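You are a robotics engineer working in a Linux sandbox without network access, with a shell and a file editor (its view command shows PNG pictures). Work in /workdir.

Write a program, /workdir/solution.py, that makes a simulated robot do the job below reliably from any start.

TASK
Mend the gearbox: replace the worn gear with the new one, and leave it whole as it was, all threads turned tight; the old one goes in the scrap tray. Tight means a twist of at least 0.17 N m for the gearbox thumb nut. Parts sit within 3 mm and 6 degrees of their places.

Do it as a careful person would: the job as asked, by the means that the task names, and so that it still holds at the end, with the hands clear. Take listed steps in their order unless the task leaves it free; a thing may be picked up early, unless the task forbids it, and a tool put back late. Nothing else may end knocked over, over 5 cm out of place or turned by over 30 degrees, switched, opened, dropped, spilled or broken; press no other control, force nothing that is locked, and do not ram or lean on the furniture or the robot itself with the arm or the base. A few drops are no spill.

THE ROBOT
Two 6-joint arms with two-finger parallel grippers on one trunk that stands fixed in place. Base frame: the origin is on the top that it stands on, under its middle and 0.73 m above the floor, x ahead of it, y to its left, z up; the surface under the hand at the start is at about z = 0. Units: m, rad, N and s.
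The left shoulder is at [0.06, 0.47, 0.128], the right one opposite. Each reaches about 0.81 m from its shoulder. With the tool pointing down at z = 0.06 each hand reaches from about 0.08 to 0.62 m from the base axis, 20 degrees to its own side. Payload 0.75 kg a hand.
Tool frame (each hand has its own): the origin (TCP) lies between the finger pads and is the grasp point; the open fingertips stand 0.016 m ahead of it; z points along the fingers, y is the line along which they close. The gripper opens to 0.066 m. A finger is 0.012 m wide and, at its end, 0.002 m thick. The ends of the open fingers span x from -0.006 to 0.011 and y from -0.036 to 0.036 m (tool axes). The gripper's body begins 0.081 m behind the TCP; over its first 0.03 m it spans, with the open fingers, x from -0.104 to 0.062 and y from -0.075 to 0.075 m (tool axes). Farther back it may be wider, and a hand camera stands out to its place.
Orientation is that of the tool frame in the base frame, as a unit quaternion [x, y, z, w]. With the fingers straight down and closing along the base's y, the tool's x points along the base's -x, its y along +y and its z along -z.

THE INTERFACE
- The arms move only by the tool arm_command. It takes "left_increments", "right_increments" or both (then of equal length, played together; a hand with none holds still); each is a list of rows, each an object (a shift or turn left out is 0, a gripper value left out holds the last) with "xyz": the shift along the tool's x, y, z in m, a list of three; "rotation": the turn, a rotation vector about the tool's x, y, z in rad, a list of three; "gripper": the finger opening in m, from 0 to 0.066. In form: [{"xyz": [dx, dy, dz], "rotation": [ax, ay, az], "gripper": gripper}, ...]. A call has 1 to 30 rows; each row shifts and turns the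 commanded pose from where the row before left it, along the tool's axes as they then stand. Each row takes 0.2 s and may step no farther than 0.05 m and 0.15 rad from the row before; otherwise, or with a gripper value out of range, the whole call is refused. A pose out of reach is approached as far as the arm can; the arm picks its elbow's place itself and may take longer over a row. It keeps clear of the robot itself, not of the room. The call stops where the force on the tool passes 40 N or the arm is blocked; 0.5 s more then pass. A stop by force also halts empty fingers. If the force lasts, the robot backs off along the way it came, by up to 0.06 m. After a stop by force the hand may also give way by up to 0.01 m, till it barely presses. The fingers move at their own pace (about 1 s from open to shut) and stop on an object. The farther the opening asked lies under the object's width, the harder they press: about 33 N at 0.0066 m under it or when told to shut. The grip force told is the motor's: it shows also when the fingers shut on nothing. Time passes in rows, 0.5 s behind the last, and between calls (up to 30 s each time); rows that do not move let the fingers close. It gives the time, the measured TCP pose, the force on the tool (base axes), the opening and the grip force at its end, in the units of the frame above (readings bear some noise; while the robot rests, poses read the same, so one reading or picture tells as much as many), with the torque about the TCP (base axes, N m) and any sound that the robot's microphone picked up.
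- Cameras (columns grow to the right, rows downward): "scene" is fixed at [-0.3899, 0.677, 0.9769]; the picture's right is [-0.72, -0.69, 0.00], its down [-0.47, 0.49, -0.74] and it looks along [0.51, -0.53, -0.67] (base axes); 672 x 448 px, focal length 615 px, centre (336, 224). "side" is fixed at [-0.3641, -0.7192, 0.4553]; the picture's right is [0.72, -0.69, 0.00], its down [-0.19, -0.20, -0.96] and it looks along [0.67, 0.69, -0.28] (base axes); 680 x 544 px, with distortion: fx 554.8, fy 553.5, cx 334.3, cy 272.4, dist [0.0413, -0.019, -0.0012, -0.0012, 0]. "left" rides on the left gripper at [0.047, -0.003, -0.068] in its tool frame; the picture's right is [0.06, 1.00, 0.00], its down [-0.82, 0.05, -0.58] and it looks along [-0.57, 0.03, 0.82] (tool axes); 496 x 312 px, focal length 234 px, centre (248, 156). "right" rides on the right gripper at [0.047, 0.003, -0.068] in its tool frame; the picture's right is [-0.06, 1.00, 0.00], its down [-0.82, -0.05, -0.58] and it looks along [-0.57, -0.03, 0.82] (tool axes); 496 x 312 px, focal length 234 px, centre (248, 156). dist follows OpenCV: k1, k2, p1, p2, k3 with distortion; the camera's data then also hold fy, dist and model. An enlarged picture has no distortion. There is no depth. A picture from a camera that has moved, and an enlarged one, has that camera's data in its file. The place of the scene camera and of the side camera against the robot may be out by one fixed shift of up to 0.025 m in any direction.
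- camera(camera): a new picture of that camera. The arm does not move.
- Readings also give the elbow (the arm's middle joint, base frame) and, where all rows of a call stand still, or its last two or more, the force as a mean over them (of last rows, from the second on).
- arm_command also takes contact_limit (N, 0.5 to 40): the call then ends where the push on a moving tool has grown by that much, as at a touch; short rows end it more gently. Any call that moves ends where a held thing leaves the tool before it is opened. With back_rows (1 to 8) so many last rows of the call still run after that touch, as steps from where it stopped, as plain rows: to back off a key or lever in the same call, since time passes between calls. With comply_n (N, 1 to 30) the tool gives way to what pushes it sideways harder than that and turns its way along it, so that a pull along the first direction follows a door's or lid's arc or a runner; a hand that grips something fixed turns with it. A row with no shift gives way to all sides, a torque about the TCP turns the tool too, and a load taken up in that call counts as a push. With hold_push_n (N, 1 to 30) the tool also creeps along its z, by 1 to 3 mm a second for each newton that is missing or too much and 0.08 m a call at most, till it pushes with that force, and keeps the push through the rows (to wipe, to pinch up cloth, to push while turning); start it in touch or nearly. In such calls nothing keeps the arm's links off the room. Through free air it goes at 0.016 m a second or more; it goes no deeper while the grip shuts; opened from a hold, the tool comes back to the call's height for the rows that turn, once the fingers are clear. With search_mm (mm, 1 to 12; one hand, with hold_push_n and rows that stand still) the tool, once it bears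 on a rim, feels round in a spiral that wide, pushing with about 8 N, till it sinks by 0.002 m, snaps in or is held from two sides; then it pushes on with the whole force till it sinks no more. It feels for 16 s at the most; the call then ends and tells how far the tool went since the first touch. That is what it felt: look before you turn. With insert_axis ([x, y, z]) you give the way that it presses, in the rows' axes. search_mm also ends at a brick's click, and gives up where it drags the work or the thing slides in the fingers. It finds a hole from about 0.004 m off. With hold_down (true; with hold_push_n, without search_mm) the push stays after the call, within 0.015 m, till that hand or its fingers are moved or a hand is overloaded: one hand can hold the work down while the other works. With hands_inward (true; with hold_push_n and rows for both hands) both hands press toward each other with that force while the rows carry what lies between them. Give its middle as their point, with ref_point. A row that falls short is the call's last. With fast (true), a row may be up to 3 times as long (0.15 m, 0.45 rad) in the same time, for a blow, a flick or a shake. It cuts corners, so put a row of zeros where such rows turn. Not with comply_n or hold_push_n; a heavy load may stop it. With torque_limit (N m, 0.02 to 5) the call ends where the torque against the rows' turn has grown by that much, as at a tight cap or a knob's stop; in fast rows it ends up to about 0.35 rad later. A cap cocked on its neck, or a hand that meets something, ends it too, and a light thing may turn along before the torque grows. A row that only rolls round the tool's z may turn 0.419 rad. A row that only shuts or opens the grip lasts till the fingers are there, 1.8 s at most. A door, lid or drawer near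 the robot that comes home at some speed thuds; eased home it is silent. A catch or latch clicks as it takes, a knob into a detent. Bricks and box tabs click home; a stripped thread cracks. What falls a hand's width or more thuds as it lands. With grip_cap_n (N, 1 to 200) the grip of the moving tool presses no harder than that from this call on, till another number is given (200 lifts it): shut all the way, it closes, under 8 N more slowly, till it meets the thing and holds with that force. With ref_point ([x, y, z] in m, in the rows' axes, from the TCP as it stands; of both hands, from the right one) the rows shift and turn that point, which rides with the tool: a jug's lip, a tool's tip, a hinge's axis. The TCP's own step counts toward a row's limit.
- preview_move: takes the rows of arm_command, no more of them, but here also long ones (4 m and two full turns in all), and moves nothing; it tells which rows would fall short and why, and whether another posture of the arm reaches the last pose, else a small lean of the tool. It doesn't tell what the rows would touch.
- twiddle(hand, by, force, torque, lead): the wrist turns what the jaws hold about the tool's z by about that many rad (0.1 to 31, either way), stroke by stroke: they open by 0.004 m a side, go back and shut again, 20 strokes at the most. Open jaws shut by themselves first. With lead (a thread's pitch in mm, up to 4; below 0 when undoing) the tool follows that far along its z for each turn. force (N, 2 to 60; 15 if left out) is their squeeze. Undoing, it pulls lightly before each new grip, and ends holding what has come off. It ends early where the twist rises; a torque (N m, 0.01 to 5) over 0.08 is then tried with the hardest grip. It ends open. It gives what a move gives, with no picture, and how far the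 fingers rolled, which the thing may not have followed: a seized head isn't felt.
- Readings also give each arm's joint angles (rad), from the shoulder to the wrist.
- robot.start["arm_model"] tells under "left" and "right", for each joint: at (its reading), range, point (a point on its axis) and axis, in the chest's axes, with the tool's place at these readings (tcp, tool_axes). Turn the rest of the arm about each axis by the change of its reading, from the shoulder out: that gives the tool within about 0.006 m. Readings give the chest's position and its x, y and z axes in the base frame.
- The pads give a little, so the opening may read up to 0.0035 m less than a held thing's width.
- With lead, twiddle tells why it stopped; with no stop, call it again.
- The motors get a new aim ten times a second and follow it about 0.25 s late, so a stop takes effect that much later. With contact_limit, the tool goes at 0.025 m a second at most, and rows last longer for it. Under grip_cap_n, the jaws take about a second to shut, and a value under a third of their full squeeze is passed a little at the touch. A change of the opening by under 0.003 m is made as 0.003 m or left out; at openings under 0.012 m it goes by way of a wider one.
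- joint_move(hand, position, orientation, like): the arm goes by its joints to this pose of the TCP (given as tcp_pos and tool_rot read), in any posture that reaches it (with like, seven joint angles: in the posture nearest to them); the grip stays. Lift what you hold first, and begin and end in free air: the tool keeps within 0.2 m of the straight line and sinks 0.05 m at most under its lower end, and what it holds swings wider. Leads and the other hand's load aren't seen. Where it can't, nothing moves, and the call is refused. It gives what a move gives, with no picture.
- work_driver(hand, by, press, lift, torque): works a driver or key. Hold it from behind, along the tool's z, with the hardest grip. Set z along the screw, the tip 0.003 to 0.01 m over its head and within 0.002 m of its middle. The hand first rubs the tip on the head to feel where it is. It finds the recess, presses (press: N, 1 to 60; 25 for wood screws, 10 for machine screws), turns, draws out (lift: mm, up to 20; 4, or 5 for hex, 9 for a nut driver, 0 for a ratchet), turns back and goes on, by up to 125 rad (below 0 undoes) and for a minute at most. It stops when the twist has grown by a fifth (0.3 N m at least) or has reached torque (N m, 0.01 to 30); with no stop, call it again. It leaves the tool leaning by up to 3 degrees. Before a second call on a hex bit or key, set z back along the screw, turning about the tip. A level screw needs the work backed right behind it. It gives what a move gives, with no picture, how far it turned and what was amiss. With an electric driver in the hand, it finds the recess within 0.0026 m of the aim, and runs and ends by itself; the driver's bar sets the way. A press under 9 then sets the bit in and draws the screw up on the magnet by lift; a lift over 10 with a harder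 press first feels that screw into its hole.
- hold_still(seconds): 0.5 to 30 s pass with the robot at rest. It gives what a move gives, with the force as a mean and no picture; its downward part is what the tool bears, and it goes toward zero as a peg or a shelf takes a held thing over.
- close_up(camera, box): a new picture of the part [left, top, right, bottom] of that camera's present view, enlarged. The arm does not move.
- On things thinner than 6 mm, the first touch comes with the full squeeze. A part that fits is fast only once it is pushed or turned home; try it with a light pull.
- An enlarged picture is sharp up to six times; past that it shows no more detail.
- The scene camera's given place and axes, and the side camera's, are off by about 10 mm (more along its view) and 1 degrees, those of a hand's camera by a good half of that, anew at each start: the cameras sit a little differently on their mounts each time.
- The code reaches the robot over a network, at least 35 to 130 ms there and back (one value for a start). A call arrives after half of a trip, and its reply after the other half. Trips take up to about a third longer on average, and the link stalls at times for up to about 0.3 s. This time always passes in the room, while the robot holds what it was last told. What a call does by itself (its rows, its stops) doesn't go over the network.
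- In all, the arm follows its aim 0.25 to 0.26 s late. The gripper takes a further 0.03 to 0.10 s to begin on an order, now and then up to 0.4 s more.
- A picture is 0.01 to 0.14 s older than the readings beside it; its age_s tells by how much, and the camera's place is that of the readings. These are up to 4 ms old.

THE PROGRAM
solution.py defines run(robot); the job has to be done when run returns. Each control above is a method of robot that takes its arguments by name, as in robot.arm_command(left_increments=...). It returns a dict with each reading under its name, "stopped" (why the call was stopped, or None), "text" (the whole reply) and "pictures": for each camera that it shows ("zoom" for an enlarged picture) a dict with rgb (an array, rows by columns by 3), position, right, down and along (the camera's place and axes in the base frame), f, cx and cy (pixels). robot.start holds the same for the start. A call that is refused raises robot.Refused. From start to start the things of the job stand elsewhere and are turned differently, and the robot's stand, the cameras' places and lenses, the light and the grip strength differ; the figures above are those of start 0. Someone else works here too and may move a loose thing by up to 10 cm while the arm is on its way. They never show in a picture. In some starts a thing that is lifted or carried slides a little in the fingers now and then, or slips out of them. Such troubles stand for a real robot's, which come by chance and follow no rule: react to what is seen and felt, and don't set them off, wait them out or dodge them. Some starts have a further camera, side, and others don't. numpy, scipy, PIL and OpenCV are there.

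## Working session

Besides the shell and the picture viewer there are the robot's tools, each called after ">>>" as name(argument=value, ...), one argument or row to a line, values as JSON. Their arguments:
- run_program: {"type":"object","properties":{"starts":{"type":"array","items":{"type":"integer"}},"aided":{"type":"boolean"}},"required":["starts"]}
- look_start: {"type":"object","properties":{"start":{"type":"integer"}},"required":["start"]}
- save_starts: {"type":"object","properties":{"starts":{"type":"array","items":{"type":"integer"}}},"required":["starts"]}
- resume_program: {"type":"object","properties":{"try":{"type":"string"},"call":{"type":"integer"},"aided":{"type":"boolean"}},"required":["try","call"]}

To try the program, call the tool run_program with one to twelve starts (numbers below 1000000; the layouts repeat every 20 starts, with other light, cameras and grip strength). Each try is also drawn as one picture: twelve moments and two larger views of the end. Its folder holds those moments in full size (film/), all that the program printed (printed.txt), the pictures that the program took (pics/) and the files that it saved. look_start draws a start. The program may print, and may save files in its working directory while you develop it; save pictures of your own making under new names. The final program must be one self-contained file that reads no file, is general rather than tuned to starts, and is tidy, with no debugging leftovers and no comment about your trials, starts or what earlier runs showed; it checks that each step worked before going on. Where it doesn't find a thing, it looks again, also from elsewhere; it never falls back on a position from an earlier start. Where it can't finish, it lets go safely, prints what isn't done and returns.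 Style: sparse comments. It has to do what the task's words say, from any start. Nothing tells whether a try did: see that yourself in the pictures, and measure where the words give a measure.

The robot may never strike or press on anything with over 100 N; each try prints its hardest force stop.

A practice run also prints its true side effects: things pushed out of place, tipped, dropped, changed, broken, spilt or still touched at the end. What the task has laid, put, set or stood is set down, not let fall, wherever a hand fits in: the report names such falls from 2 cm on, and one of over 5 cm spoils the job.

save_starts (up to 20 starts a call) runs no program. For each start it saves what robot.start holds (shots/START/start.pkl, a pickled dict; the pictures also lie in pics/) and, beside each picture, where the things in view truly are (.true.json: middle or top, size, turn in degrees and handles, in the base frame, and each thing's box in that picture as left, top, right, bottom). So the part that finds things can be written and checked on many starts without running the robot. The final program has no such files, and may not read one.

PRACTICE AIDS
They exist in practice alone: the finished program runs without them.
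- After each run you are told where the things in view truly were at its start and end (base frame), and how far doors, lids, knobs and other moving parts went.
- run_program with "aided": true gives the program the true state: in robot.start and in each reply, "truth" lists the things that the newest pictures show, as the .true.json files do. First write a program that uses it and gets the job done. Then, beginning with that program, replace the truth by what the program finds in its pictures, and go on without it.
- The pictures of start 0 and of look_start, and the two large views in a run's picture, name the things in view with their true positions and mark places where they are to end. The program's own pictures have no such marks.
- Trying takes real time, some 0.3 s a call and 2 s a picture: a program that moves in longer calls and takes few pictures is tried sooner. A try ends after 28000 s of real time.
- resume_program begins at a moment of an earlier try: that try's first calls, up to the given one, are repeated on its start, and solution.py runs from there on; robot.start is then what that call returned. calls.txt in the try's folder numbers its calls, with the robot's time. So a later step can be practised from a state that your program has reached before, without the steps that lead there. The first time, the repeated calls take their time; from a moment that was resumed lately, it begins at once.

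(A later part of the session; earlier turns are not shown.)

```bash
cd /workdir; cat dev/vis.py
```

```text
import numpy as np
import cv2
from scipy.spatial.transform import Rotation
#<
MM = 1e-3
DEG = np.pi / 180


def pose(p=(0, 0, 0), R=None):
    T = np.eye(4)
    T[:3, 3] = p
    if R is not None:
        T[:3, :3] = R
    return T


def turn(v):
    return Rotation.from_rotvec(v).as_matrix()


def spin(angle):
    return pose(R=turn([0, 0, angle]))


def align(a, b):
    """The least turn that takes direction a to direction b."""
    axis = np.cross(a, b)
    return turn(axis / max(np.linalg.norm(axis), 1e-9) * np.arctan2(np.linalg.norm(axis), np.dot(a, b)))


def tilt(T):
    return np.arccos(np.clip(T[2, 2], -1, 1))


def apart(a, b):
    """Level distance."""
    return np.linalg.norm(np.asarray(a)[..., :2] - np.asarray(b)[..., :2], axis=-1)


def inv(T):
    return pose(-T[:3, :3].T @ T[:3, 3], T[:3, :3].T)


def apply(T, P):
    return np.asarray(P) @ T[:3, :3].T + T[:3, 3]


def step(x):
    return pose(x[:3], turn(x[3:]))


def gap(A, B):
    """The step that leads from pose A to pose B, in A's axes."""
    D = inv(A) @ B
    return np.r_[D[:3, 3], Rotation.from_matrix(D[:3, :3]).as_rotvec()]


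def spread(*sigma):
    """Covariance from mm (three) and degrees (three)."""
    return np.diag((np.array(sigma, float) * ([MM] * 3 + [DEG] * 3)) ** 2)


def moved(cov, T):
    """A step's covariance, told in the frame that stands at T in the old one."""
    R, p = T[:3, :3].T, T[:3, 3]
    A = np.block([[R, R @ np.cross(p, np.eye(3))], [np.zeros((3, 3)), R]])
    return A @ cov @ A.T


def strokes(a, b, pitch):
    """Points and directions along the segments a-b."""
    a, b = np.atleast_2d(a), np.atleast_2d(b)
    length = np.linalg.norm(b - a, axis=1)
    n = np.maximum(1, np.round(length / pitch)).astype(int)
    i = np.repeat(np.arange(len(a)), n)
    t = (np.arange(len(i)) - np.repeat(np.cumsum(n) - n, n) + 0.5) / n[i]
    return np.c_[a[i] + t[:, None] * (b - a)[i], (b - a)[i] / length[i, None]]


def level(xy, z):
    return np.c_[xy, np.full(len(xy), z)]


def circle(r, n, at=(0, 0)):
    a = np.arange(n) * 2 * np.pi / n
    return np.c_[np.cos(a), np.sin(a)] * r + at


class Prism:
    """An upright convex solid. With pitch None it only hides things."""

    def __init__(self, outline, z0, z1, pitch=2 * MM, foot=True):
        self.xy, self.z0, self.z1 = np.array(outline, float), z0, z1
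        self.pitch, self.foot = pitch, foot
        side = np.roll(self.xy, -1, 0) - self.xy
        self.normal = np.c_[side[:, 1], -side[:, 0]] / np.linalg.norm(side, axis=1)[:, None]
        self.offset = (self.normal * self.xy).sum(1)

    def edges(self, eye):
        if self.pitch is None:
            return np.zeros((0, 6))
        a, b = self.xy, np.roll(self.xy, -1, 0)
        front = self.normal @ eye[:2] > self.offset
        sharp = (self.normal * np.roll(self.normal, 1, 0)).sum(1) < 0.5
        up = (front != np.roll(front, 1)) | (front & sharp)
        out = [strokes(level(a, self.z1), level(b, self.z1), self.pitch),
               strokes(level(a[up], self.z0), level(a[up], self.z1), self.pitch)]
        if self.foot:
            out.append(strokes(level(a[front], self.z0), level(b[front], self.z0), self.pitch))
        return np.vstack(out)

    def hides(self, P, eye, margin):
        d = eye - P
        N = np.vstack([level(self.normal, 0), [0, 0, 1], [0, 0, -1]])
        room = np.r_[self.offset, self.z1, -self.z0] + margin - P @ N.T
        rate = d @ N.T
        t = room / np.where(np.abs(rate) < 1e-9, 1e-9, rate)
        enter = np.where(rate < 0, t, 0).max(1)
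        return np.maximum(enter, 0.004) < np.where(rate > -1e-9, t, 1).min(1)

    def distance(self, P):
        beside = (P[..., :2] @ self.normal.T - self.offset).max(-1)
        over = np.maximum(P[..., 2] - self.z1, self.z0 - P[..., 2])
        return np.where((beside > 0) & (over > 0), np.hypot(beside, over), np.maximum(beside, over))


class Ring:
    """A level circle drawn on a surface."""

    def __init__(self, r, z, at=(0, 0), n=20):
        xy = circle(r / np.cos(np.pi / n), n, at)
        self.samples = strokes(level(xy, z), level(np.roll(xy, -1, 0), z), 1.0)

    def edges(self, eye):
        return self.samples

    def hides(self, P, eye, margin):
        return np.zeros(len(P), bool)


class Teeth(Ring):
    """A level toothed outline. A tooth's half widths at root and tip are given as parts of the pitch."""

    def __init__(self, count, z, root, tip, widths=(0.36, 0.13), every=1):
        a = (np.arange(count)[:, None] + [-widths[0], -widths[1], widths[1], widths[0]]).ravel() * 2 * np.pi / count
        P = level(np.c_[np.cos(a), np.sin(a)] * np.tile([root, tip, tip, root], count)[:, None], z)
        self.samples = strokes(P, np.roll(P, -1, 0), 1.0)[::every]


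class Placed:
    """Solids that stand at a pose of their own. If not drawn, they only hide things."""

    def __init__(self, T, solids, drawn=True):
        self.T, self.back, self.solids, self.drawn = T, inv(T), solids, drawn

    def edges(self, eye):
        if not self.drawn:
            return np.zeros((0, 6))
        E = outline(self.solids, apply(self.back, eye))
        return np.c_[apply(self.T, E[:, :3]), E[:, 3:] @ self.T[:3, :3].T]

    def hides(self, P, eye, margin):
        P, eye = apply(self.back, P), apply(self.back, eye)
        return np.any([s.hides(P, eye, margin if self.drawn else 1.5 * MM) for s in self.solids], 0)

    def distance(self, P):
        P = apply(self.back, P)
        return np.min([s.distance(P) for s in self.solids if hasattr(s, "distance")], 0)


def outline(solids, eye):
    """The edge samples of a thing that can be seen from eye."""
    parts = [s.edges(eye) for s in solids]
    E = np.vstack(parts)
    owner = np.repeat(np.arange(len(solids)), [len(p) for p in parts])
    seen = np.ones(len(E), bool)
    for i, s in enumerate(solids):
        seen &= ~(s.hides(E[:, :3], eye, -0.1 * MM) & (owner != i))
    return E[seen]


class View:
    """One picture, with its camera's data and its edges."""

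    def __init__(self, picture):
        self.rgb = picture["rgb"]
        self.f = picture["f"]
        self.centre = np.array([picture["cx"], picture["cy"]]) - 0.5
        self.told = pose(picture["position"], Rotation.from_matrix(
            np.array([picture["right"], picture["down"], picture["along"]]).T).as_matrix())
        self.size = np.array(self.rgb.shape[1::-1])
        self.img = cv2.GaussianBlur(self.rgb.astype(np.float32), (0, 0), 0.7)
        gx = cv2.Sobel(self.img, cv2.CV_32F, 1, 0) / 8
        gy = cv2.Sobel(self.img, cv2.CV_32F, 0, 1) / 8
        xx, yy, xy = (gx * gx).sum(2), (gy * gy).sum(2), (gx * gy).sum(2)
        self.grain = max(float(np.sqrt(np.percentile(xx + yy, 40))), 0.5)
        self.floor = 2 * self.grain + 0.04 * cv2.blur(self.img.mean(2), (7, 7))
        self.field = np.dstack([xx - yy, 2 * xy]) / (xx + yy + 4 * self.floor ** 2)[..., None]
        self.blurred, self.tints = {}, {}

    def project(self, P):
        return P[..., :2] / np.maximum(P[..., 2:], 1e-3) * self.f + self.centre

    def inside(self, uv, border=2):
        return ((uv > border) & (uv < self.size - 1 - border)).all(-1)

    def sample(self, image, uv):
        flat = uv.reshape(-1, uv.shape[-2], 2).astype(np.float32)
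        out = cv2.remap(image, flat, None, cv2.INTER_LINEAR, borderMode=cv2.BORDER_REPLICATE)
        return out.reshape(uv.shape[:-1] + image.shape[2:])

    def draw(self, X, E):
        """Pixel, unit normal and the normal shift per pose step of each edge sample."""
        P, T = apply(X, E[:, :3]), E[:, 3:6] @ X[:3, :3].T
        z = np.maximum(P[:, 2:], 1e-3)
        t = T[:, :2] - P[:, :2] / z * T[:, 2:]
        n = np.c_[-t[:, 1], t[:, 0]] / np.maximum(np.linalg.norm(t, axis=1), 1e-9)[:, None]
        g = np.c_[n, -(n * P[:, :2] / z).sum(1)] * self.f / z @ X[:3, :3]
        return self.project(P), n, np.c_[g, np.cross(E[:, :3], g)]

    def agreement(self, uv, n, blur):
        if blur not in self.blurred:
            self.blurred[blur] = cv2.GaussianBlur(self.field, (0, 0), blur) * np.float32(np.hypot(1, blur / 1.5))
        F = self.sample(self.blurred[blur], uv)
        nx, ny = n[..., 0], n[..., 1]
        return (F[..., 0] * (nx * nx - ny * ny) + F[..., 1] * 2 * nx * ny) * self.inside(uv, 0)

    def tint(self, name):
        """How well each pixel has the named colour, from 0 to 1."""
        if name not in self.tints:
            r, g, b = np.log(self.img + 8).transpose(2, 0, 1)
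            shade = np.log(cv2.blur(self.img[..., 1], (101, 101)) + 8) - g
            grey = np.minimum(0.45 - (r - b), 0.45 - (b - r)) / 0.2
            value = {"blue": (b - r - 0.2) / 0.3, "red": (r - g - 0.5) / 0.3, "yellow": (g - b - 0.7) / 0.3,
                     "brown": 1 - grey, "grey": grey, "white": np.minimum(grey, (0.4 - shade) / 0.3),
                     "dark": (shade - 0.15) / 0.4, "black": np.minimum(grey + 0.5, (shade - 0.15) / 0.4)}[name]
            self.tints[name] = np.clip(value, 0, 1)
        return self.tints[name]

    def candidates(self, uv, n, reach):
        """Offsets along the normals at which edges lie, and how sure each one is."""
        s = np.arange(-reach - 2, reach + 3)
        line = uv[:, None] + s[None, :, None] * n[:, None]
        t = np.c_[n[:, 1], -n[:, 0]][:, None]
        profile = sum(self.sample(self.img, line + k * t) for k in (-1, 0, 1)) / 3
        g = np.linalg.norm(profile[:, 2:] - profile[:, :-2], axis=2) / 2
        a, b, c = g[:, :-2], g[:, 1:-1], g[:, 2:]
        peak = (b >= a) & (b > c) & self.inside(line[:, 2:-2])
        where = s[2:-2] + np.clip(0.5 * (a - c) / np.minimum(a - 2 * b + c, -1e-6), -0.5, 0.5)
        sure = b ** 2 / (b ** 2 + self.sample(self.floor, line[:, 2:-2]) ** 2 * 2)
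        aligned = np.clip(self.agreement(line[:, 2:-2].swapaxes(0, 1), n, 0.7).T * 2, 0, 1)
        return where, peak * sure * aligned


def visible(view, X, shape, cover):
    """A shape's edge samples in the picture. cover(P) tells which points of the camera's frame other things hide."""
    E = outline(shape, inv(X)[:3, 3])
    P = apply(X, E[:, :3])
    keep = (P[:, 2] > 0.02) & view.inside(view.project(P))
    if cover is not None:
        keep[keep] = ~cover(P[keep])
    return E[keep]


def search(view, X, shape, cov, cover=None, keep=4):
    """Likely poses near X, found by drawing ever narrower random guesses."""
    rng = np.random.default_rng(0)
    E = visible(view, X, shape, cover)
    if len(E) < 10:
        return [X]
    E = E[::max(1, len(E) // 250)]
    _, n, J = view.draw(X, E)
    root = np.linalg.cholesky(cov)
    width = np.sqrt(((J @ root) ** 2).sum(1).mean())
    pool = rng.normal(size=(4000, 6)) * 1.2
    for k in range(5):
        blur = float(np.clip(np.round(width / 3 / 1.7 ** k), 1, 8))
        x = pool @ root.T
        P = np.einsum("kij,nj->kni", turn(x[:, 3:]), E[:, :3]) + x[:, None, :3]
        score = view.agreement(view.project(apply(X, P)), n, blur).mean(1) - 0.004 * (pool ** 2).sum(1)
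        best = pool[np.argsort(-score)[:40]]
        pool = np.vstack([best, np.repeat(best, 30, 0) + rng.normal(size=(1200, 6)) * 0.3 / 1.5 ** k])
    found = []
    for b in best:
        if all(np.abs(J @ root @ (b - o)).mean() > 1 for o in found):
            found.append(b)
    return [X @ step(root @ b) for b in found[:keep]]


class Fit:
    def __init__(self, X, cov, hits, count):
        self.X, self.cov, self.hits, self.count, self.share = X, cov, hits, count, hits / max(count, 1)


def refine(view, shape, cover, X, prior, cov):
    """Fits a thing's pose in the camera frame to the picture's edges."""
    weight = np.linalg.inv(cov)
    for width in (3, 2, 1.2, 0.8):
        E = visible(view, X, shape, cover)
        if not len(E):
            return Fit(prior, cov, 0, 0)
        uv, n, J = view.draw(X, E)
        D, W = view.candidates(uv, n, int(2.5 * width) + 1)
        x, off = np.zeros(6), gap(X, prior)
        trust = 0.5 / width ** 2
        for _ in range(6):
            p = W * np.exp(-0.5 * ((D - (J @ x)[:, None]) / width) ** 2)
            p /= p.sum(1, keepdims=True) + 0.2
            H = trust * (J * p.sum(1)[:, None]).T @ J + weight
            x = np.linalg.solve(H, trust * J.T @ (p * D).sum(1) + weight @ off)
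        X = X @ step(x)
    hits = (W * np.exp(-0.5 * ((D - (J @ x)[:, None]) / 0.7) ** 2)).max(1).sum()
    return Fit(X, np.linalg.inv(H), hits, len(J))


def locate(view, shape, prior, cov, cover=None, rough=None, twists=(0,)):
    weight = np.linalg.inv(cov)
    guesses = [prior] + search(view, prior, rough or shape, cov, cover)
    fits = [refine(view, shape, cover, X @ spin(a), prior, cov) for X in guesses for a in twists]
    return max(fits, key=lambda f: f.hits - gap(prior, f.X) @ weight @ gap(prior, f.X))


def facing(X):
    """How squarely a thing's top faces the camera."""
    return -(X[..., :3, 2] * X[..., :3, 3]).sum(-1) / np.linalg.norm(X[..., :3, 3], axis=-1)


def colouring(view, X, patches):
    """How well the (colour, points, weight) patches of a thing match the picture, for each of many poses."""
    score = 0
    for name, points, weight in patches:
        uv = view.project(points @ X[:, :3, :3].swapaxes(1, 2) + X[:, None, :3, 3])
        score = score + weight * (view.sample(view.tint(name), uv) * view.inside(uv, 0)).mean(1)
    return score


def rate(view, X, patches, shape, blur):
    """How well a thing's colours and upper edges match the picture, for each of many poses."""
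    score = colouring(view, X, patches)
    if shape:
        E = outline(shape, np.array([0, 0, 1.0]))
        E = E[::max(1, len(E) // 60)]
        a, b = (view.project(P @ X[:, :3, :3].swapaxes(1, 2) + X[:, None, :3, 3])
                for P in (E[:, :3], E[:, :3] + MM * E[:, 3:]))
        n = (b - a)[..., ::-1] * [-1, 1] / (np.linalg.norm(b - a, axis=2)[..., None] + 1e-9)
        score = score + 1.5 * view.agreement(a, n, blur).mean(1)
    return score


def sweep(view, eye, places, patches, shape=None, blur=1, cover=None, keep=4):
    """Those of many places that match best, with their scores."""
    X = inv(eye) @ places
    shown = (X[:, 2, 3] > 0.03) & view.inside(view.project(X[:, :3, 3]))
    if cover is not None:
        shown[shown] = ~cover(X[shown, :3, 3])
    places, X = places[shown], X[shown]
    score = np.zeros(len(X))
    for i in range(0, len(X), 8000):
        score[i:i + 8000] = rate(view, X[i:i + 8000], patches, shape, blur)
    found = []
    while len(found) < keep and len(score):
        i = np.argmax(score)
        found.append((places[i], score[i]))
        others = apart(places[:, :3, 3], places[i, :3, 3]) > 0.02
        places, score = places[others], score[others]
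    return found


def polish(view, eye, T, cov, patches, shape, blur):
    """The best match near T, leaning any way."""
    rng = np.random.default_rng(0)
    X = (inv(eye) @ T)[None]
    for k in range(6):
        x = rng.multivariate_normal(np.zeros(6), cov / 2 ** k, 3000)
        D = np.tile(np.eye(4), (len(x), 1, 1))
        D[:, :3, :3], D[:, :3, 3] = turn(x[:, 3:]), x[:, :3]
        X = np.vstack([X, X[rng.integers(len(X), size=len(x))] @ D])
        X = X[np.argsort((facing(X) < 0.3) - rate(view, X, patches, shape, blur))[:40]]
    return eye @ X[0]


def scatter(centre, radius, pitch, yaws=(0,)):
    """Upright poses on a level grid round a point."""
    g = np.arange(-radius, radius + pitch / 2, pitch)
    x, y = (a.ravel() for a in np.meshgrid(g, g))
    xy = np.c_[x, y][np.hypot(x, y) <= radius]
    T = np.repeat([spin(a) for a in yaws], len(xy), 0)
    T[:, :3, 3] = np.tile(level(xy, 0) + centre, (len(yaws), 1))
    return T


FINGER = np.array([[18.87, 17.78, -28], [9.58, 1.46, 14.49], [9.58, -0.08, 14.49],
                   [-0.37, -0.08, 14.49], [-12.19, 2.68, -24]]) * MM


def finger_lines(width):
    return [(FINGER + [0, width / 2, 0]) * [1, side, 1] for side in (-1, 1)]


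class Fingers(Ring):
    def __init__(self, width):
        self.samples = np.vstack([strokes(F[:-1], F[1:], 1.2 * MM) for F in finger_lines(width)])


def find_fingers(shots, told):
    """The tool's pose before its camera, and how well it fits, from a (view, opening) pair each for narrow and wide."""
    cov = moved(spread(6, 6, 11, .5, .5, .5), told)
    shots = [(view, [Fingers(width)]) for view, width in shots]
    guesses = [X for view, shape in shots for X in search(view, told, shape, cov, keep=6)]
    best = told, 0
    for X in guesses:
        narrow, wide = (refine(view, shape, None, X, told, cov) for view, shape in shots)
        share = (narrow.share + wide.share) / 2 - max(np.linalg.norm(gap(narrow.X, wide.X)[:3]) - 3 * MM, 0) / 0.02
        if share > best[1]:
            best = wide.X, share
    return best


def finger_cover(tool_in_camera, width):
    """Tells which points of the camera frame lie behind a finger or just beside it."""
    scale, half = 200, 260
    mask = np.zeros((2 * half, 2 * half), np.uint8)
    for side, F in zip((-1, 1), finger_lines(width)):
        P = apply(tool_in_camera, F)
        uv = P[:, :2] / P[:, 2:]
        far = uv[4] + 3 * (uv[4] - uv[3])
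        shoulder = uv[0] + 0.3 * (uv[0] - uv[1])
        polygon = np.vstack([uv, far, far + [3 * side, 0], shoulder + [3 * side, 0], shoulder])
        cv2.fillPoly(mask, [np.round(polygon * scale + half).astype(np.int32)], 1)
    mask[half + int(0.62 * scale):] = 1
    mask = cv2.dilate(mask, np.ones((5, 5), np.uint8))

    def cover(P):
        ij = np.clip(np.round(P[:, :2] / P[:, 2:] * scale + half), 0, 2 * half - 1).astype(int)
        return mask[ij[:, 1], ij[:, 0]] > 0
    return cover


def rounded(hx, hy, r, n=4):
    a = np.linspace(0, np.pi / 2, n)
    return np.vstack([np.c_[np.cos(a + k * np.pi / 2), np.sin(a + k * np.pi / 2)] * r + np.array(s) * [hx - r, hy - r]
                      for k, s in enumerate([(1, 1), (-1, 1), (-1, -1), (1, -1)])])


def oblong(x0, x1, y0, y1):
    return [(x0, y0), (x1, y0), (x1, y1), (x0, y1)]
```

```bash
cd /workdir; cat dev/kit.py dev/drops.py dev/devlog.py dev/build.py dev/harness.py dev/ana.py dev/ed.py; tail -20 solution.py
```

```text
from vis import *
#<
# The gearbox's frame: origin on the bench under the middle shaft, y along the row of shafts toward the worn gear.
BOARD = 0.009
STUD, SHAFT = 0.088, 0.036
CASE_TOP, POST_TOP, SHAFT_TOP, BRIDGE_TOP, STUD_TOP = 0.0432, 0.073, 0.078, 0.081, 0.088
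SHAFT_LENGTH = SHAFT_TOP - CASE_TOP
THREAD, PITCH = 6.05 * MM, 1 * MM


def patch(x0, x1, y0, y1, z, nx=2, ny=4):
    return np.array([(x, y, z) for x in np.linspace(x0, x1, nx) for y in np.linspace(y0, y1, ny)])


def dots(r, z, n=8):
    return level(circle(r, n), z)


CASE = [Prism(oblong(-.0395, .0395, -.1035, .1035), BOARD, CASE_TOP, 3 * MM, foot=False)]
CASE += [Ring(.0026, .0448, (a * .031, b * .095), 8) for a in (-1, 1) for b in (-1, 1)]
CASE += [Prism(circle(.0069, 32, (0, y)), CASE_TOP, POST_TOP) for y in (-STUD, STUD)]
CASE += [Prism(circle(.003, 16, (0, y)), CASE_TOP, .077, 1.5 * MM, foot=False) for y in (-SHAFT, 0, SHAFT)]
CASE += [Ring(.002, SHAFT_TOP, (0, y), 10) for y in (-SHAFT, 0, SHAFT)]
MOTOR = Placed(pose((0, .066, .027), turn([0, np.pi / 2, 0])), [Prism(circle(.012, 24), .04, .09, foot=False)])
OUTPUT_GEAR = Prism(circle(.027, 16, (0, -SHAFT)), CASE_TOP, .052, None)
CASE_COLOURS = [("blue", patch(-.033, .033, -.095, .095, CASE_TOP, 2, 8), 0.6),
                ("blue", np.vstack([patch(-.039, .039, -.09, .09, .025, 2, 4),
                                    patch(-.03, .03, -.103, .103, .025, 3, 2)]), 0.6),
                ("blue", patch(-.004, .004, -.07, .07, BRIDGE_TOP, 2, 4), -0.15),
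                ("blue", np.vstack([patch(-.056, .056, -.09, .09, .03, 2, 5),
                                    patch(-.03, .03, -.125, .125, .03, 3, 2)]), -0.5),
                ("brown", patch(-.09, .09, -.14, .14, BOARD, 2, 5), 0.2)]
LEAFLET = Placed(pose((.2, 0, 0), turn([0, 35 * DEG, 0])), [Prism(oblong(0, .05, -.26, .26), 0, .35)])
BULK = [CASE[0], OUTPUT_GEAR, Prism(circle(.008, 8, (0, -SHAFT)), CASE_TOP, .062), MOTOR, LEAFLET]
BULK += [Prism(circle(.003, 4, (0, y)), 0, SHAFT_TOP) for y in (-SHAFT, 0, SHAFT)]
BULK += [Prism(circle(r, 8, (0, y)), 0, top) for y in (-STUD, STUD) for r, top in ((.007, POST_TOP), (.003, STUD_TOP))]
BOARD_SPAN = np.array([[-.114, -.2245], [.184, .2245]])
POLE = [Prism(circle(.055, 12), 0, .1), Prism(circle(.03, 12), 0, 1)]


class Part:
    """A loose thing. Its frame lies in the middle of its underside.

    It has to rise by so much to leave its seat, and is held with the TCP at the height grip, where it is width wide.
    """

    def __init__(self, name, solids, colours, seat=None, rise=0.0, grip=0.0, width=0.0,
                 teeth=0, exact=None, rough=None):
        self.name, self.solids, self.colours = name, solids, colours
        self.grip, self.width, self.teeth, self.rise = grip, width, teeth, rise
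        self.exact, self.rough = exact or solids, rough or solids
        self.rim = solids[0].xy
        self.radius = np.linalg.norm(self.rim, axis=1).max()
        self.round = np.linalg.norm(self.rim, axis=1).min() > 0.95 * self.radius and len(self.rim) > 16
        self.top = max(s.z1 for s in solids if isinstance(s, Prism))
        self.seat = None if seat is None else pose(seat)
        self.mounted, self.height = seat is not None, 0.0
        self.pose, self.lost, self.fallen = None, False, False


def wheel(count, z, rest):
    """The tooth count and the exact and the rough look of a gear wheel of module 1 mm."""
    root, tip = (count / 2 - 1.3) * MM, (count / 2 + 1.05) * MM
    return [count] + [[Teeth(count, z, root, tip, every=k)] + rest for k in (1, 2)]


def nut(y):
    solids = [Prism(circle(.012, 32), .0064, .0164, 1.5 * MM), Prism(circle(.0068, 32), 0, .0064, 1.5 * MM)]
    colours = [("black", np.vstack([dots(.003, .017, 3), dots(.008, .017)]), 1), ("black", dots(.024, .005, 12), -1)]
    exact = [Prism(circle(.01093, 48), .0158, .017, 1.5 * MM, foot=False), Prism(circle(.0119, 24), .0066, .0158, None)]
    exact += [Teeth(24, z, .01196, .01238, (.27, .11)) for z in (.0066, .0164)]
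    return Part("thumb nut", solids, colours, (0, y, BRIDGE_TOP), STUD_TOP - BRIDGE_TOP, .0185, .024, 24, exact)


def bridge():
    solids = [Prism(rounded(.01405, .1, .008), 0, .008, 3 * MM)]
    solids += [Ring(.0033, .008, (0, y), 12) for y in (-STUD, -SHAFT, 0, SHAFT, STUD)]
    colours = [("grey", patch(-.008, .008, -.092, .092, .008, 2, 8), 1),
               ("grey", patch(-.026, .026, -.09, .09, 0, 2, 6), -0.6),
               ("grey", patch(-.005, .005, -.112, .112, 0, 2, 2), -0.2)]
    return Part("bridge", solids, colours, (0, 0, POST_TOP), STUD_TOP - POST_TOP, .0153, .028)


def middle_gear():
    rest = [Prism(circle(.008, 24), .019, .029), Ring(.0032, .029, n=16)]
    solids = [Prism(circle(.026, 32), .010, .019, 5 * MM), Prism(circle(.01, 16), 0, .010, None)] + rest
    colours = [("red", np.vstack([dots(.013, .019), dots(.022, .019, 12)]), 1), ("red", dots(.038, .012, 12), -1)]
    return Part("middle gear", solids, colours, (0, 0, CASE_TOP), SHAFT_LENGTH, .035, .016, *wheel(52, .019, rest))


def first_gear(name, colour):
    bore = Ring(.0032, .019, n=16)
    solids = [Prism(circle(.022, 32), 0, .009, 4 * MM), Prism(circle(.010, 20), .009, .019, 3 * MM), bore]
    colours = [(colour, np.vstack([dots(.0065, .019), dots(.017, .009)]), 0.6), ("dark", dots(.001, .019, 3), 0.4),
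               ("dark", dots(.0065, .019), -0.4)]
    rest = [Prism(circle(.011, 20), .009, .019, None), bore]
    return Part(name, solids, colours, (0, SHAFT, CASE_TOP), SHAFT_LENGTH, .0255, .019, *wheel(44, .009, rest))


def scrap_tray():
    solids = [Prism(rounded(.0543, .0418, .0094), .002, .0222, 3 * MM)]
    colours = [("yellow", patch(-.047, .047, -.035, .035, .018, 5, 4), 1),
               ("yellow", patch(-.066, .066, -.04, .04, .015, 2, 3), -0.5),
               ("yellow", patch(-.05, .05, -.054, .054, .015, 4, 2), -0.5)]
    return Part("scrap tray", solids, colours)


def spot_gearbox(view, eye, shape, cover=None):
    """The gearbox's pose from one picture, and how well it fits. Its front faces the robot."""
    places = scatter(np.array([0.3, 0, 0]), 0.42, 0.012, np.arange(-84, 90, 12) * DEG)
    fits = [locate(view, shape + [MOTOR], inv(eye) @ T, spread(9, 9, 9, 2, 2, 6), cover)
            for T, score in sweep(view, eye, places, CASE_COLOURS, cover=cover, keep=2) if score > 0.35]
    if not fits:
        return None, 0
    best = max(fits, key=lambda f: f.hits)
    T = eye @ best.X
    middle, origin = apply(T, [0, 0, 0.05]), eye[:3, 3]
    middle = origin + (middle - origin) * (origin[2] - 0.05) / (origin[2] - middle[2])
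    return pose((middle[0], middle[1], 0)) @ spin(np.arctan2(T[1, 0], T[0, 0])), best.share
"""Dev only: lets the middle gear (or bridge) fall on purpose while it is carried, to try the recovery."""
import sys,itertools,traceback; sys.path.insert(0,'/workdir/dev')
from job import *
from devlog import Rec,restore
import devlog
def truth(job,name):
    job.robot.camera(camera='scene')
    return [(o['centre'],o.get('tilt'),o.get('yaw')) for o in job.robot.truth if o['name'].endswith(name)]
def rig(job,seed):
    job.rng=np.random.default_rng(seed); job.armed=None
    follow=Arm.follow
    def dropping(arm,path,width=None,free=True):
        part=job.held
        if job.armed is not None and part is job.armed and len(path)>=6 and free and arm.width<.035:
            high=[i for i,q in enumerate(path) if arm.chain.forward(q)[0][2,3]>.115]
            if high:
                job.armed=None; k=high[int(job.rng.uniform()**1.3*len(high))]
                way=np.sign(path[k]-path[max(k-1,0)])
                rows=arm.rows([q+arm.friction.rest+np.sign(q-p)*arm.friction.play for p,q in zip([arm.q]+path,path[:k+2])]+[path[min(k+1,len(path)-1)]+arm.friction.rest])
                rows[max(len(rows)-3,0)]['gripper']=part.width+.012; arm.play(rows)
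                at=(inv(job.survey.case)@job.where(part))[:3,3]
                arm.move(raised(arm.here(),.015)); arm.play([{}]*5); arm.grip(0)
                note('DROP',part.name,arm.clock,np.round(at*1e3),'G',np.round(job.survey.case[:2,3],3),truth(job,part.name))
                raise Trouble('dropped on purpose')
        follow(arm,path,width,free)
    Arm.follow=dropping
    look=Job.lookouts
    Job.lookouts=lambda s,h,m:itertools.islice(look(s,h,m),14)
def trials(job,part,count,until=1500):
    for i in range(count):
        for name,action in(('off',job.set_aside),('on',job.fit)):
            if max(a.clock for a in job.arms)>until: return
            job.armed=part; checkpoint(job,'t%d%s'%(i,name),'trial')
            try: job.attempt(action,(part,))
            except Exception as e:
                note('FAILED',repr(e),truth(job,part.name),traceback.format_exc() if not isinstance(e,LookupError) else ''); print('failed',i,name,e); return
            note('DONE',name,truth(job,part.name))
    print('all trials done')
def preamble(job,upto):
    for done,(name,action,args) in enumerate(list(job.steps())[:upto]):
        checkpoint(job,done,name); job.attempt(action,args)
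"""Dev only: log, overlays, checkpoints."""
import numpy as np, os, pickle, time, cv2
np.set_printoptions(precision=4,suppress=True,linewidth=200)
FILE='log.txt'; COUNT=[0]; U=np.array([1e-3]*3+[np.pi/180]*3); T0=time.time()
def note(*a):
    open(FILE,'a').write(' '.join(str(x) for x in a)+'\n')
def truth_of(job,name):
    return [(o['centre'],o.get('tilt')) for o in getattr(job.robot,'truth',[]) if o['name'].endswith(name) and 'centre' in o]
def show(job,kind,view,fit,prior,part=None,colour=None):
    from vis import visible,gap,apply,inv
    from arm import miss
    arm=job.arm; COUNT[0]+=1
    shape=job.gearbox() if part is None else part.exact
    im=cv2.resize(view.rgb[:,:,::-1],None,fx=1.5,fy=1.5,interpolation=cv2.INTER_CUBIC); im=(255*(im/255.)**.7).astype(np.uint8)
    for X,c in((prior,(255,0,255)),(fit.X,(0,255,0))):
        E=visible(view,X,shape,arm.cover())
        for u in (view.project(apply(X,E[:,:3]))+.5)*1.5-.5: cv2.circle(im,tuple(np.round(u*8).astype(int)),7 if X is fit.X else 4,c,-1,cv2.LINE_AA,3)
    name='%03d_%s'%(job.robot.n,kind if part is None else part.name.split()[0])
    cv2.putText(im,name+' %.2f'%fit.share,(4,im.shape[0]-8),0,.6,(0,255,255),2)
    os.makedirs('seen',exist_ok=True); cv2.imwrite('seen/%s.jpg'%name,im)
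    pickle.dump(dict(n=job.robot.n,kind=kind,part=part and part.name,prior=prior,X=fit.X,eye=arm.eye(),mount=arm.mount,fingers=arm.fingers,width=arm.width,held=job.held is part,case=job.survey.case,side=arm.side),open('seen/all.pkl','ab'))
    if part is None:
        s=miss(arm.here(),job.survey.case@inv(fit.X)@arm.mount)
        note(' look',name[:3],arm.side[0],arm.clock,'%.2f'%fit.share,int(fit.hits),'surprise',np.round(s/U,1),'at',np.round((inv(job.survey.case)@arm.here())[:3,3]*1e3,1),'G',np.round(miss(np.eye(4),job.survey.case)[[0,1,5]]/U[[0,1,5]],1),'m',np.round(gap(arm.fingers,arm.mount)/U,1)[[0,1,3,4]])
    else:
        T=arm.eye()@fit.X
        note(' see ',name,arm.side[0],arm.clock,'%.2f'%fit.share,int(fit.hits),'col %.2f'%colour,'moved',np.round(miss(arm.here()@arm.mount.T@np.eye(4) if 0 else inv(arm.mount)@prior,inv(arm.mount)@fit.X)/U,1),'at',np.round(T[:3,3]*1e3,1),'tilt %.1f'%np.degrees(np.arccos(np.clip(T[2,2],-1,1))),truth_of(job,part.name))
class Rec:
    def __init__(s,robot,base=0):
        s._r=robot; s.start=robot.start; s.Refused=robot.Refused; s.n=base; s._f=open('rec.pkl','wb'); pickle.dump(('start',{},robot.start,None),s._f); s.tag=None; s.truth=robot.start.get('truth') or []
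    def __getattr__(s,n):
        if n.startswith('__'): raise AttributeError(n)
        f=getattr(s._r,n)
        def g(**k):
            r=f(**k); s.n+=1; pickle.dump((n,k,r,s.n),s._f); s._f.flush()
            if r.get('truth'): s.truth=r['truth']
            return r
        return g
def checkpoint(job,index,name=''):
    r=job.robot; job.robot=None
    for a in job.arms: a.robot=None
    pickle.dump((job,r.n),open('cp_%s.pkl'%index,'wb'))
    job.robot=r
    for a in job.arms: a.robot=r
    note('=== STEP',index,name,'call',r.n,'clock',max(a.clock for a in job.arms),'real %.0f'%(time.time()-T0))
def restore(robot,path):
    job,n=pickle.load(open(path,'rb'))
    job.robot=Rec(robot,n)
    for a in job.arms: a.robot=job.robot
    return job
"""python3 dev/build.py final|dev"""
import sys,re,ast
if sys.argv[1]=='dev':
    open('/workdir/solution.py','w').write("import sys\nsys.path.insert(0,'/workdir/dev')\nfrom job import *\nimport job\nfrom devlog import Rec\ndef run(robot):\n    job.run(Rec(robot))\n"); sys.exit()
HEAD='''"""Mends the gearbox: nuts, bridge and middle gear off, worn gear to the tray, new gear on, all back and tight.

Things are found by fitting models of their edges to the hand cameras' pictures. The gearbox itself serves as
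the reference against which each arm's readings are corrected.
"""
import cv2
import numpy as np
from scipy.linalg import block_diag
from scipy.spatial.transform import Rotation
'''
TITLES={'vis':'Geometry and vision','kit':'The things of the job','arm':'The arms','job':'The job'}
out=HEAD
for m,title in TITLES.items():
    s=open(f'/workdir/dev/{m}.py').read().split('#<\n',1)[1]
    L=[l for l in s.split('\n') if not re.match(r'\s*(note|show|checkpoint)\(',l)]
    out+='\n\n# ---- '+title+'\n\n'+'\n'.join(L).strip('\n')+'\n'
tree=ast.parse(out)
assert not re.search(r'\b(note|show|checkpoint|devlog|open)\(',out)
for f in ast.walk(tree):
    if isinstance(f,ast.FunctionDef):
        st={n.id for n in ast.walk(f) if isinstance(n,ast.Name) and isinstance(n.ctx,ast.Store)}|{a.arg for a in f.args.args}
        ld={n.id for n in ast.walk(f) if isinstance(n,ast.Name) and isinstance(n.ctx,ast.Load)}
        if st-ld-{'_','self'}: print('unused in',f.name,st-ld-{'_','self'})
names=[n.name for n in ast.walk(tree) if isinstance(n,(ast.FunctionDef,ast.ClassDef))]+[t.id for n in tree.body if isinstance(n,ast.Assign) for x in n.targets for t in ast.walk(x) if isinstance(t,ast.Name)]
print('never used:',[n for n in set(names) if len(re.findall(r'\b%s\b'%n,out))<2])
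print('long lines:',[i+1 for i,l in enumerate(out.split('\n')) if len(l)>130], 'lines',out.count('\n'))
open(sys.argv[2] if len(sys.argv)>2 else '/workdir/solution.py','w').write(out)
"""Dev harness: recording robot, checkpoints."""
import pickle, os, time
from devlog import note
class Rec:
    def __init__(s,robot,base=0):
        s._r=robot; s.start=robot.start; s.Refused=robot.Refused; s.n=base; s._f=open('rec.pkl','wb'); pickle.dump(('start',{},robot.start,None),s._f); s.tag=None; s.truth={}
    def __getattr__(s,n):
        if n.startswith('__'): raise AttributeError(n)
        f=getattr(s._r,n)
        def g(**k):
            r=f(**k); s.n+=1; pickle.dump((n,k,r,s.tag),s._f); s._f.flush()
            if r.get('truth'): s.truth=r['truth']
            return r
        return g
def checkpoint(job,name):
    r=job.robot
    job.robot=None
    for a in job.arms: a.robot=None
    pickle.dump((job,r.n),open('cp_%s.pkl'%name,'wb'))
    job.robot=r
    for a in job.arms: a.robot=r
    note('CHECKPOINT',name,'call',r.n,'clock',max(a.clock for a in job.arms),time.strftime('%H:%M:%S'))
def restore(robot,path):
    job,n=pickle.load(open(path,'rb'))
    job.robot=Rec(robot,n)
    for a in job.arms: a.robot=job.robot
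    return job
import sys,pickle; sys.path.insert(0,'/workdir/dev')
from job import *
def loadall(p):
    out=[]; f=open(p,'rb')
    while True:
        try: out.append(pickle.load(f))
        except EOFError: return out
def seen(run):
    rec={r[3]:r for r in loadall(f'/workdir/runs/{run}/rec.pkl')}
    S=loadall(f'/workdir/runs/{run}/seen/all.pkl')
    for s in S:
        n=s['n']
        while not (rec[n][2].get('pictures')): n-=1
        p=rec[n][2]['pictures']; s['pic']=p['zoom'] if 'zoom' in p else p[s['side']]; s['truth']=rec[n][2].get('truth'); s['run']=run
    return S,rec
def crop(s,shape=None,X=None,size=600,span=.022,mid=(0,0,.01),gamma=.5,cover=True):
    v=View(s['pic']); X=s['X'] if X is None else X
    c=apply(s['X'],mid); u=v.project(c); k=size/2/(span/c[2]*v.f)
    M=np.array([[k,0,size/2-k*u[0]],[0,k,size/2-k*u[1]]])
    im=cv2.warpAffine(v.rgb[:,:,::-1],M,(size,size),flags=cv2.INTER_CUBIC); im=(255*(im/255.)**gamma).astype(np.uint8)
    if shape:
        E=visible(v,X,shape,finger_cover(s['fingers'],s['width']) if cover else None)
        for p in v.project(apply(X,E[:,:3])): cv2.circle(im,tuple(np.round((M@np.r_[p,1])*8).astype(int)),10,(0,255,0),-1,cv2.LINE_AA,3)
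    cv2.putText(im,'%s %d'%(s['run'][:3],s['n']),(4,16),0,.5,(0,255,255),1)
    return im
def sheet(ims,cols,out='/workdir/view/m.png'):
    while len(ims)%cols: ims.append(np.zeros_like(ims[0]))
    cv2.imwrite(out,np.vstack([np.hstack(ims[i:i+cols]) for i in range(0,len(ims),cols)]))
def sub(p,*pairs):
    s=open(p).read()
    for a,b in pairs:
        assert s.count(a)==1,(p,s.count(a),a)
        s=s.replace(a,b)
    open(p,'w').write(s)
import sys; sys.path.insert(0,'/workdir/dev')
from drops import *
def run(robot):
    job=Job(Rec(robot)); preamble(job,4)
    rig(job,int(robot.start['pictures']['scene']['rgb'].sum()))
    trials(job,job.middle,4,900)
    job.withdraw()
```

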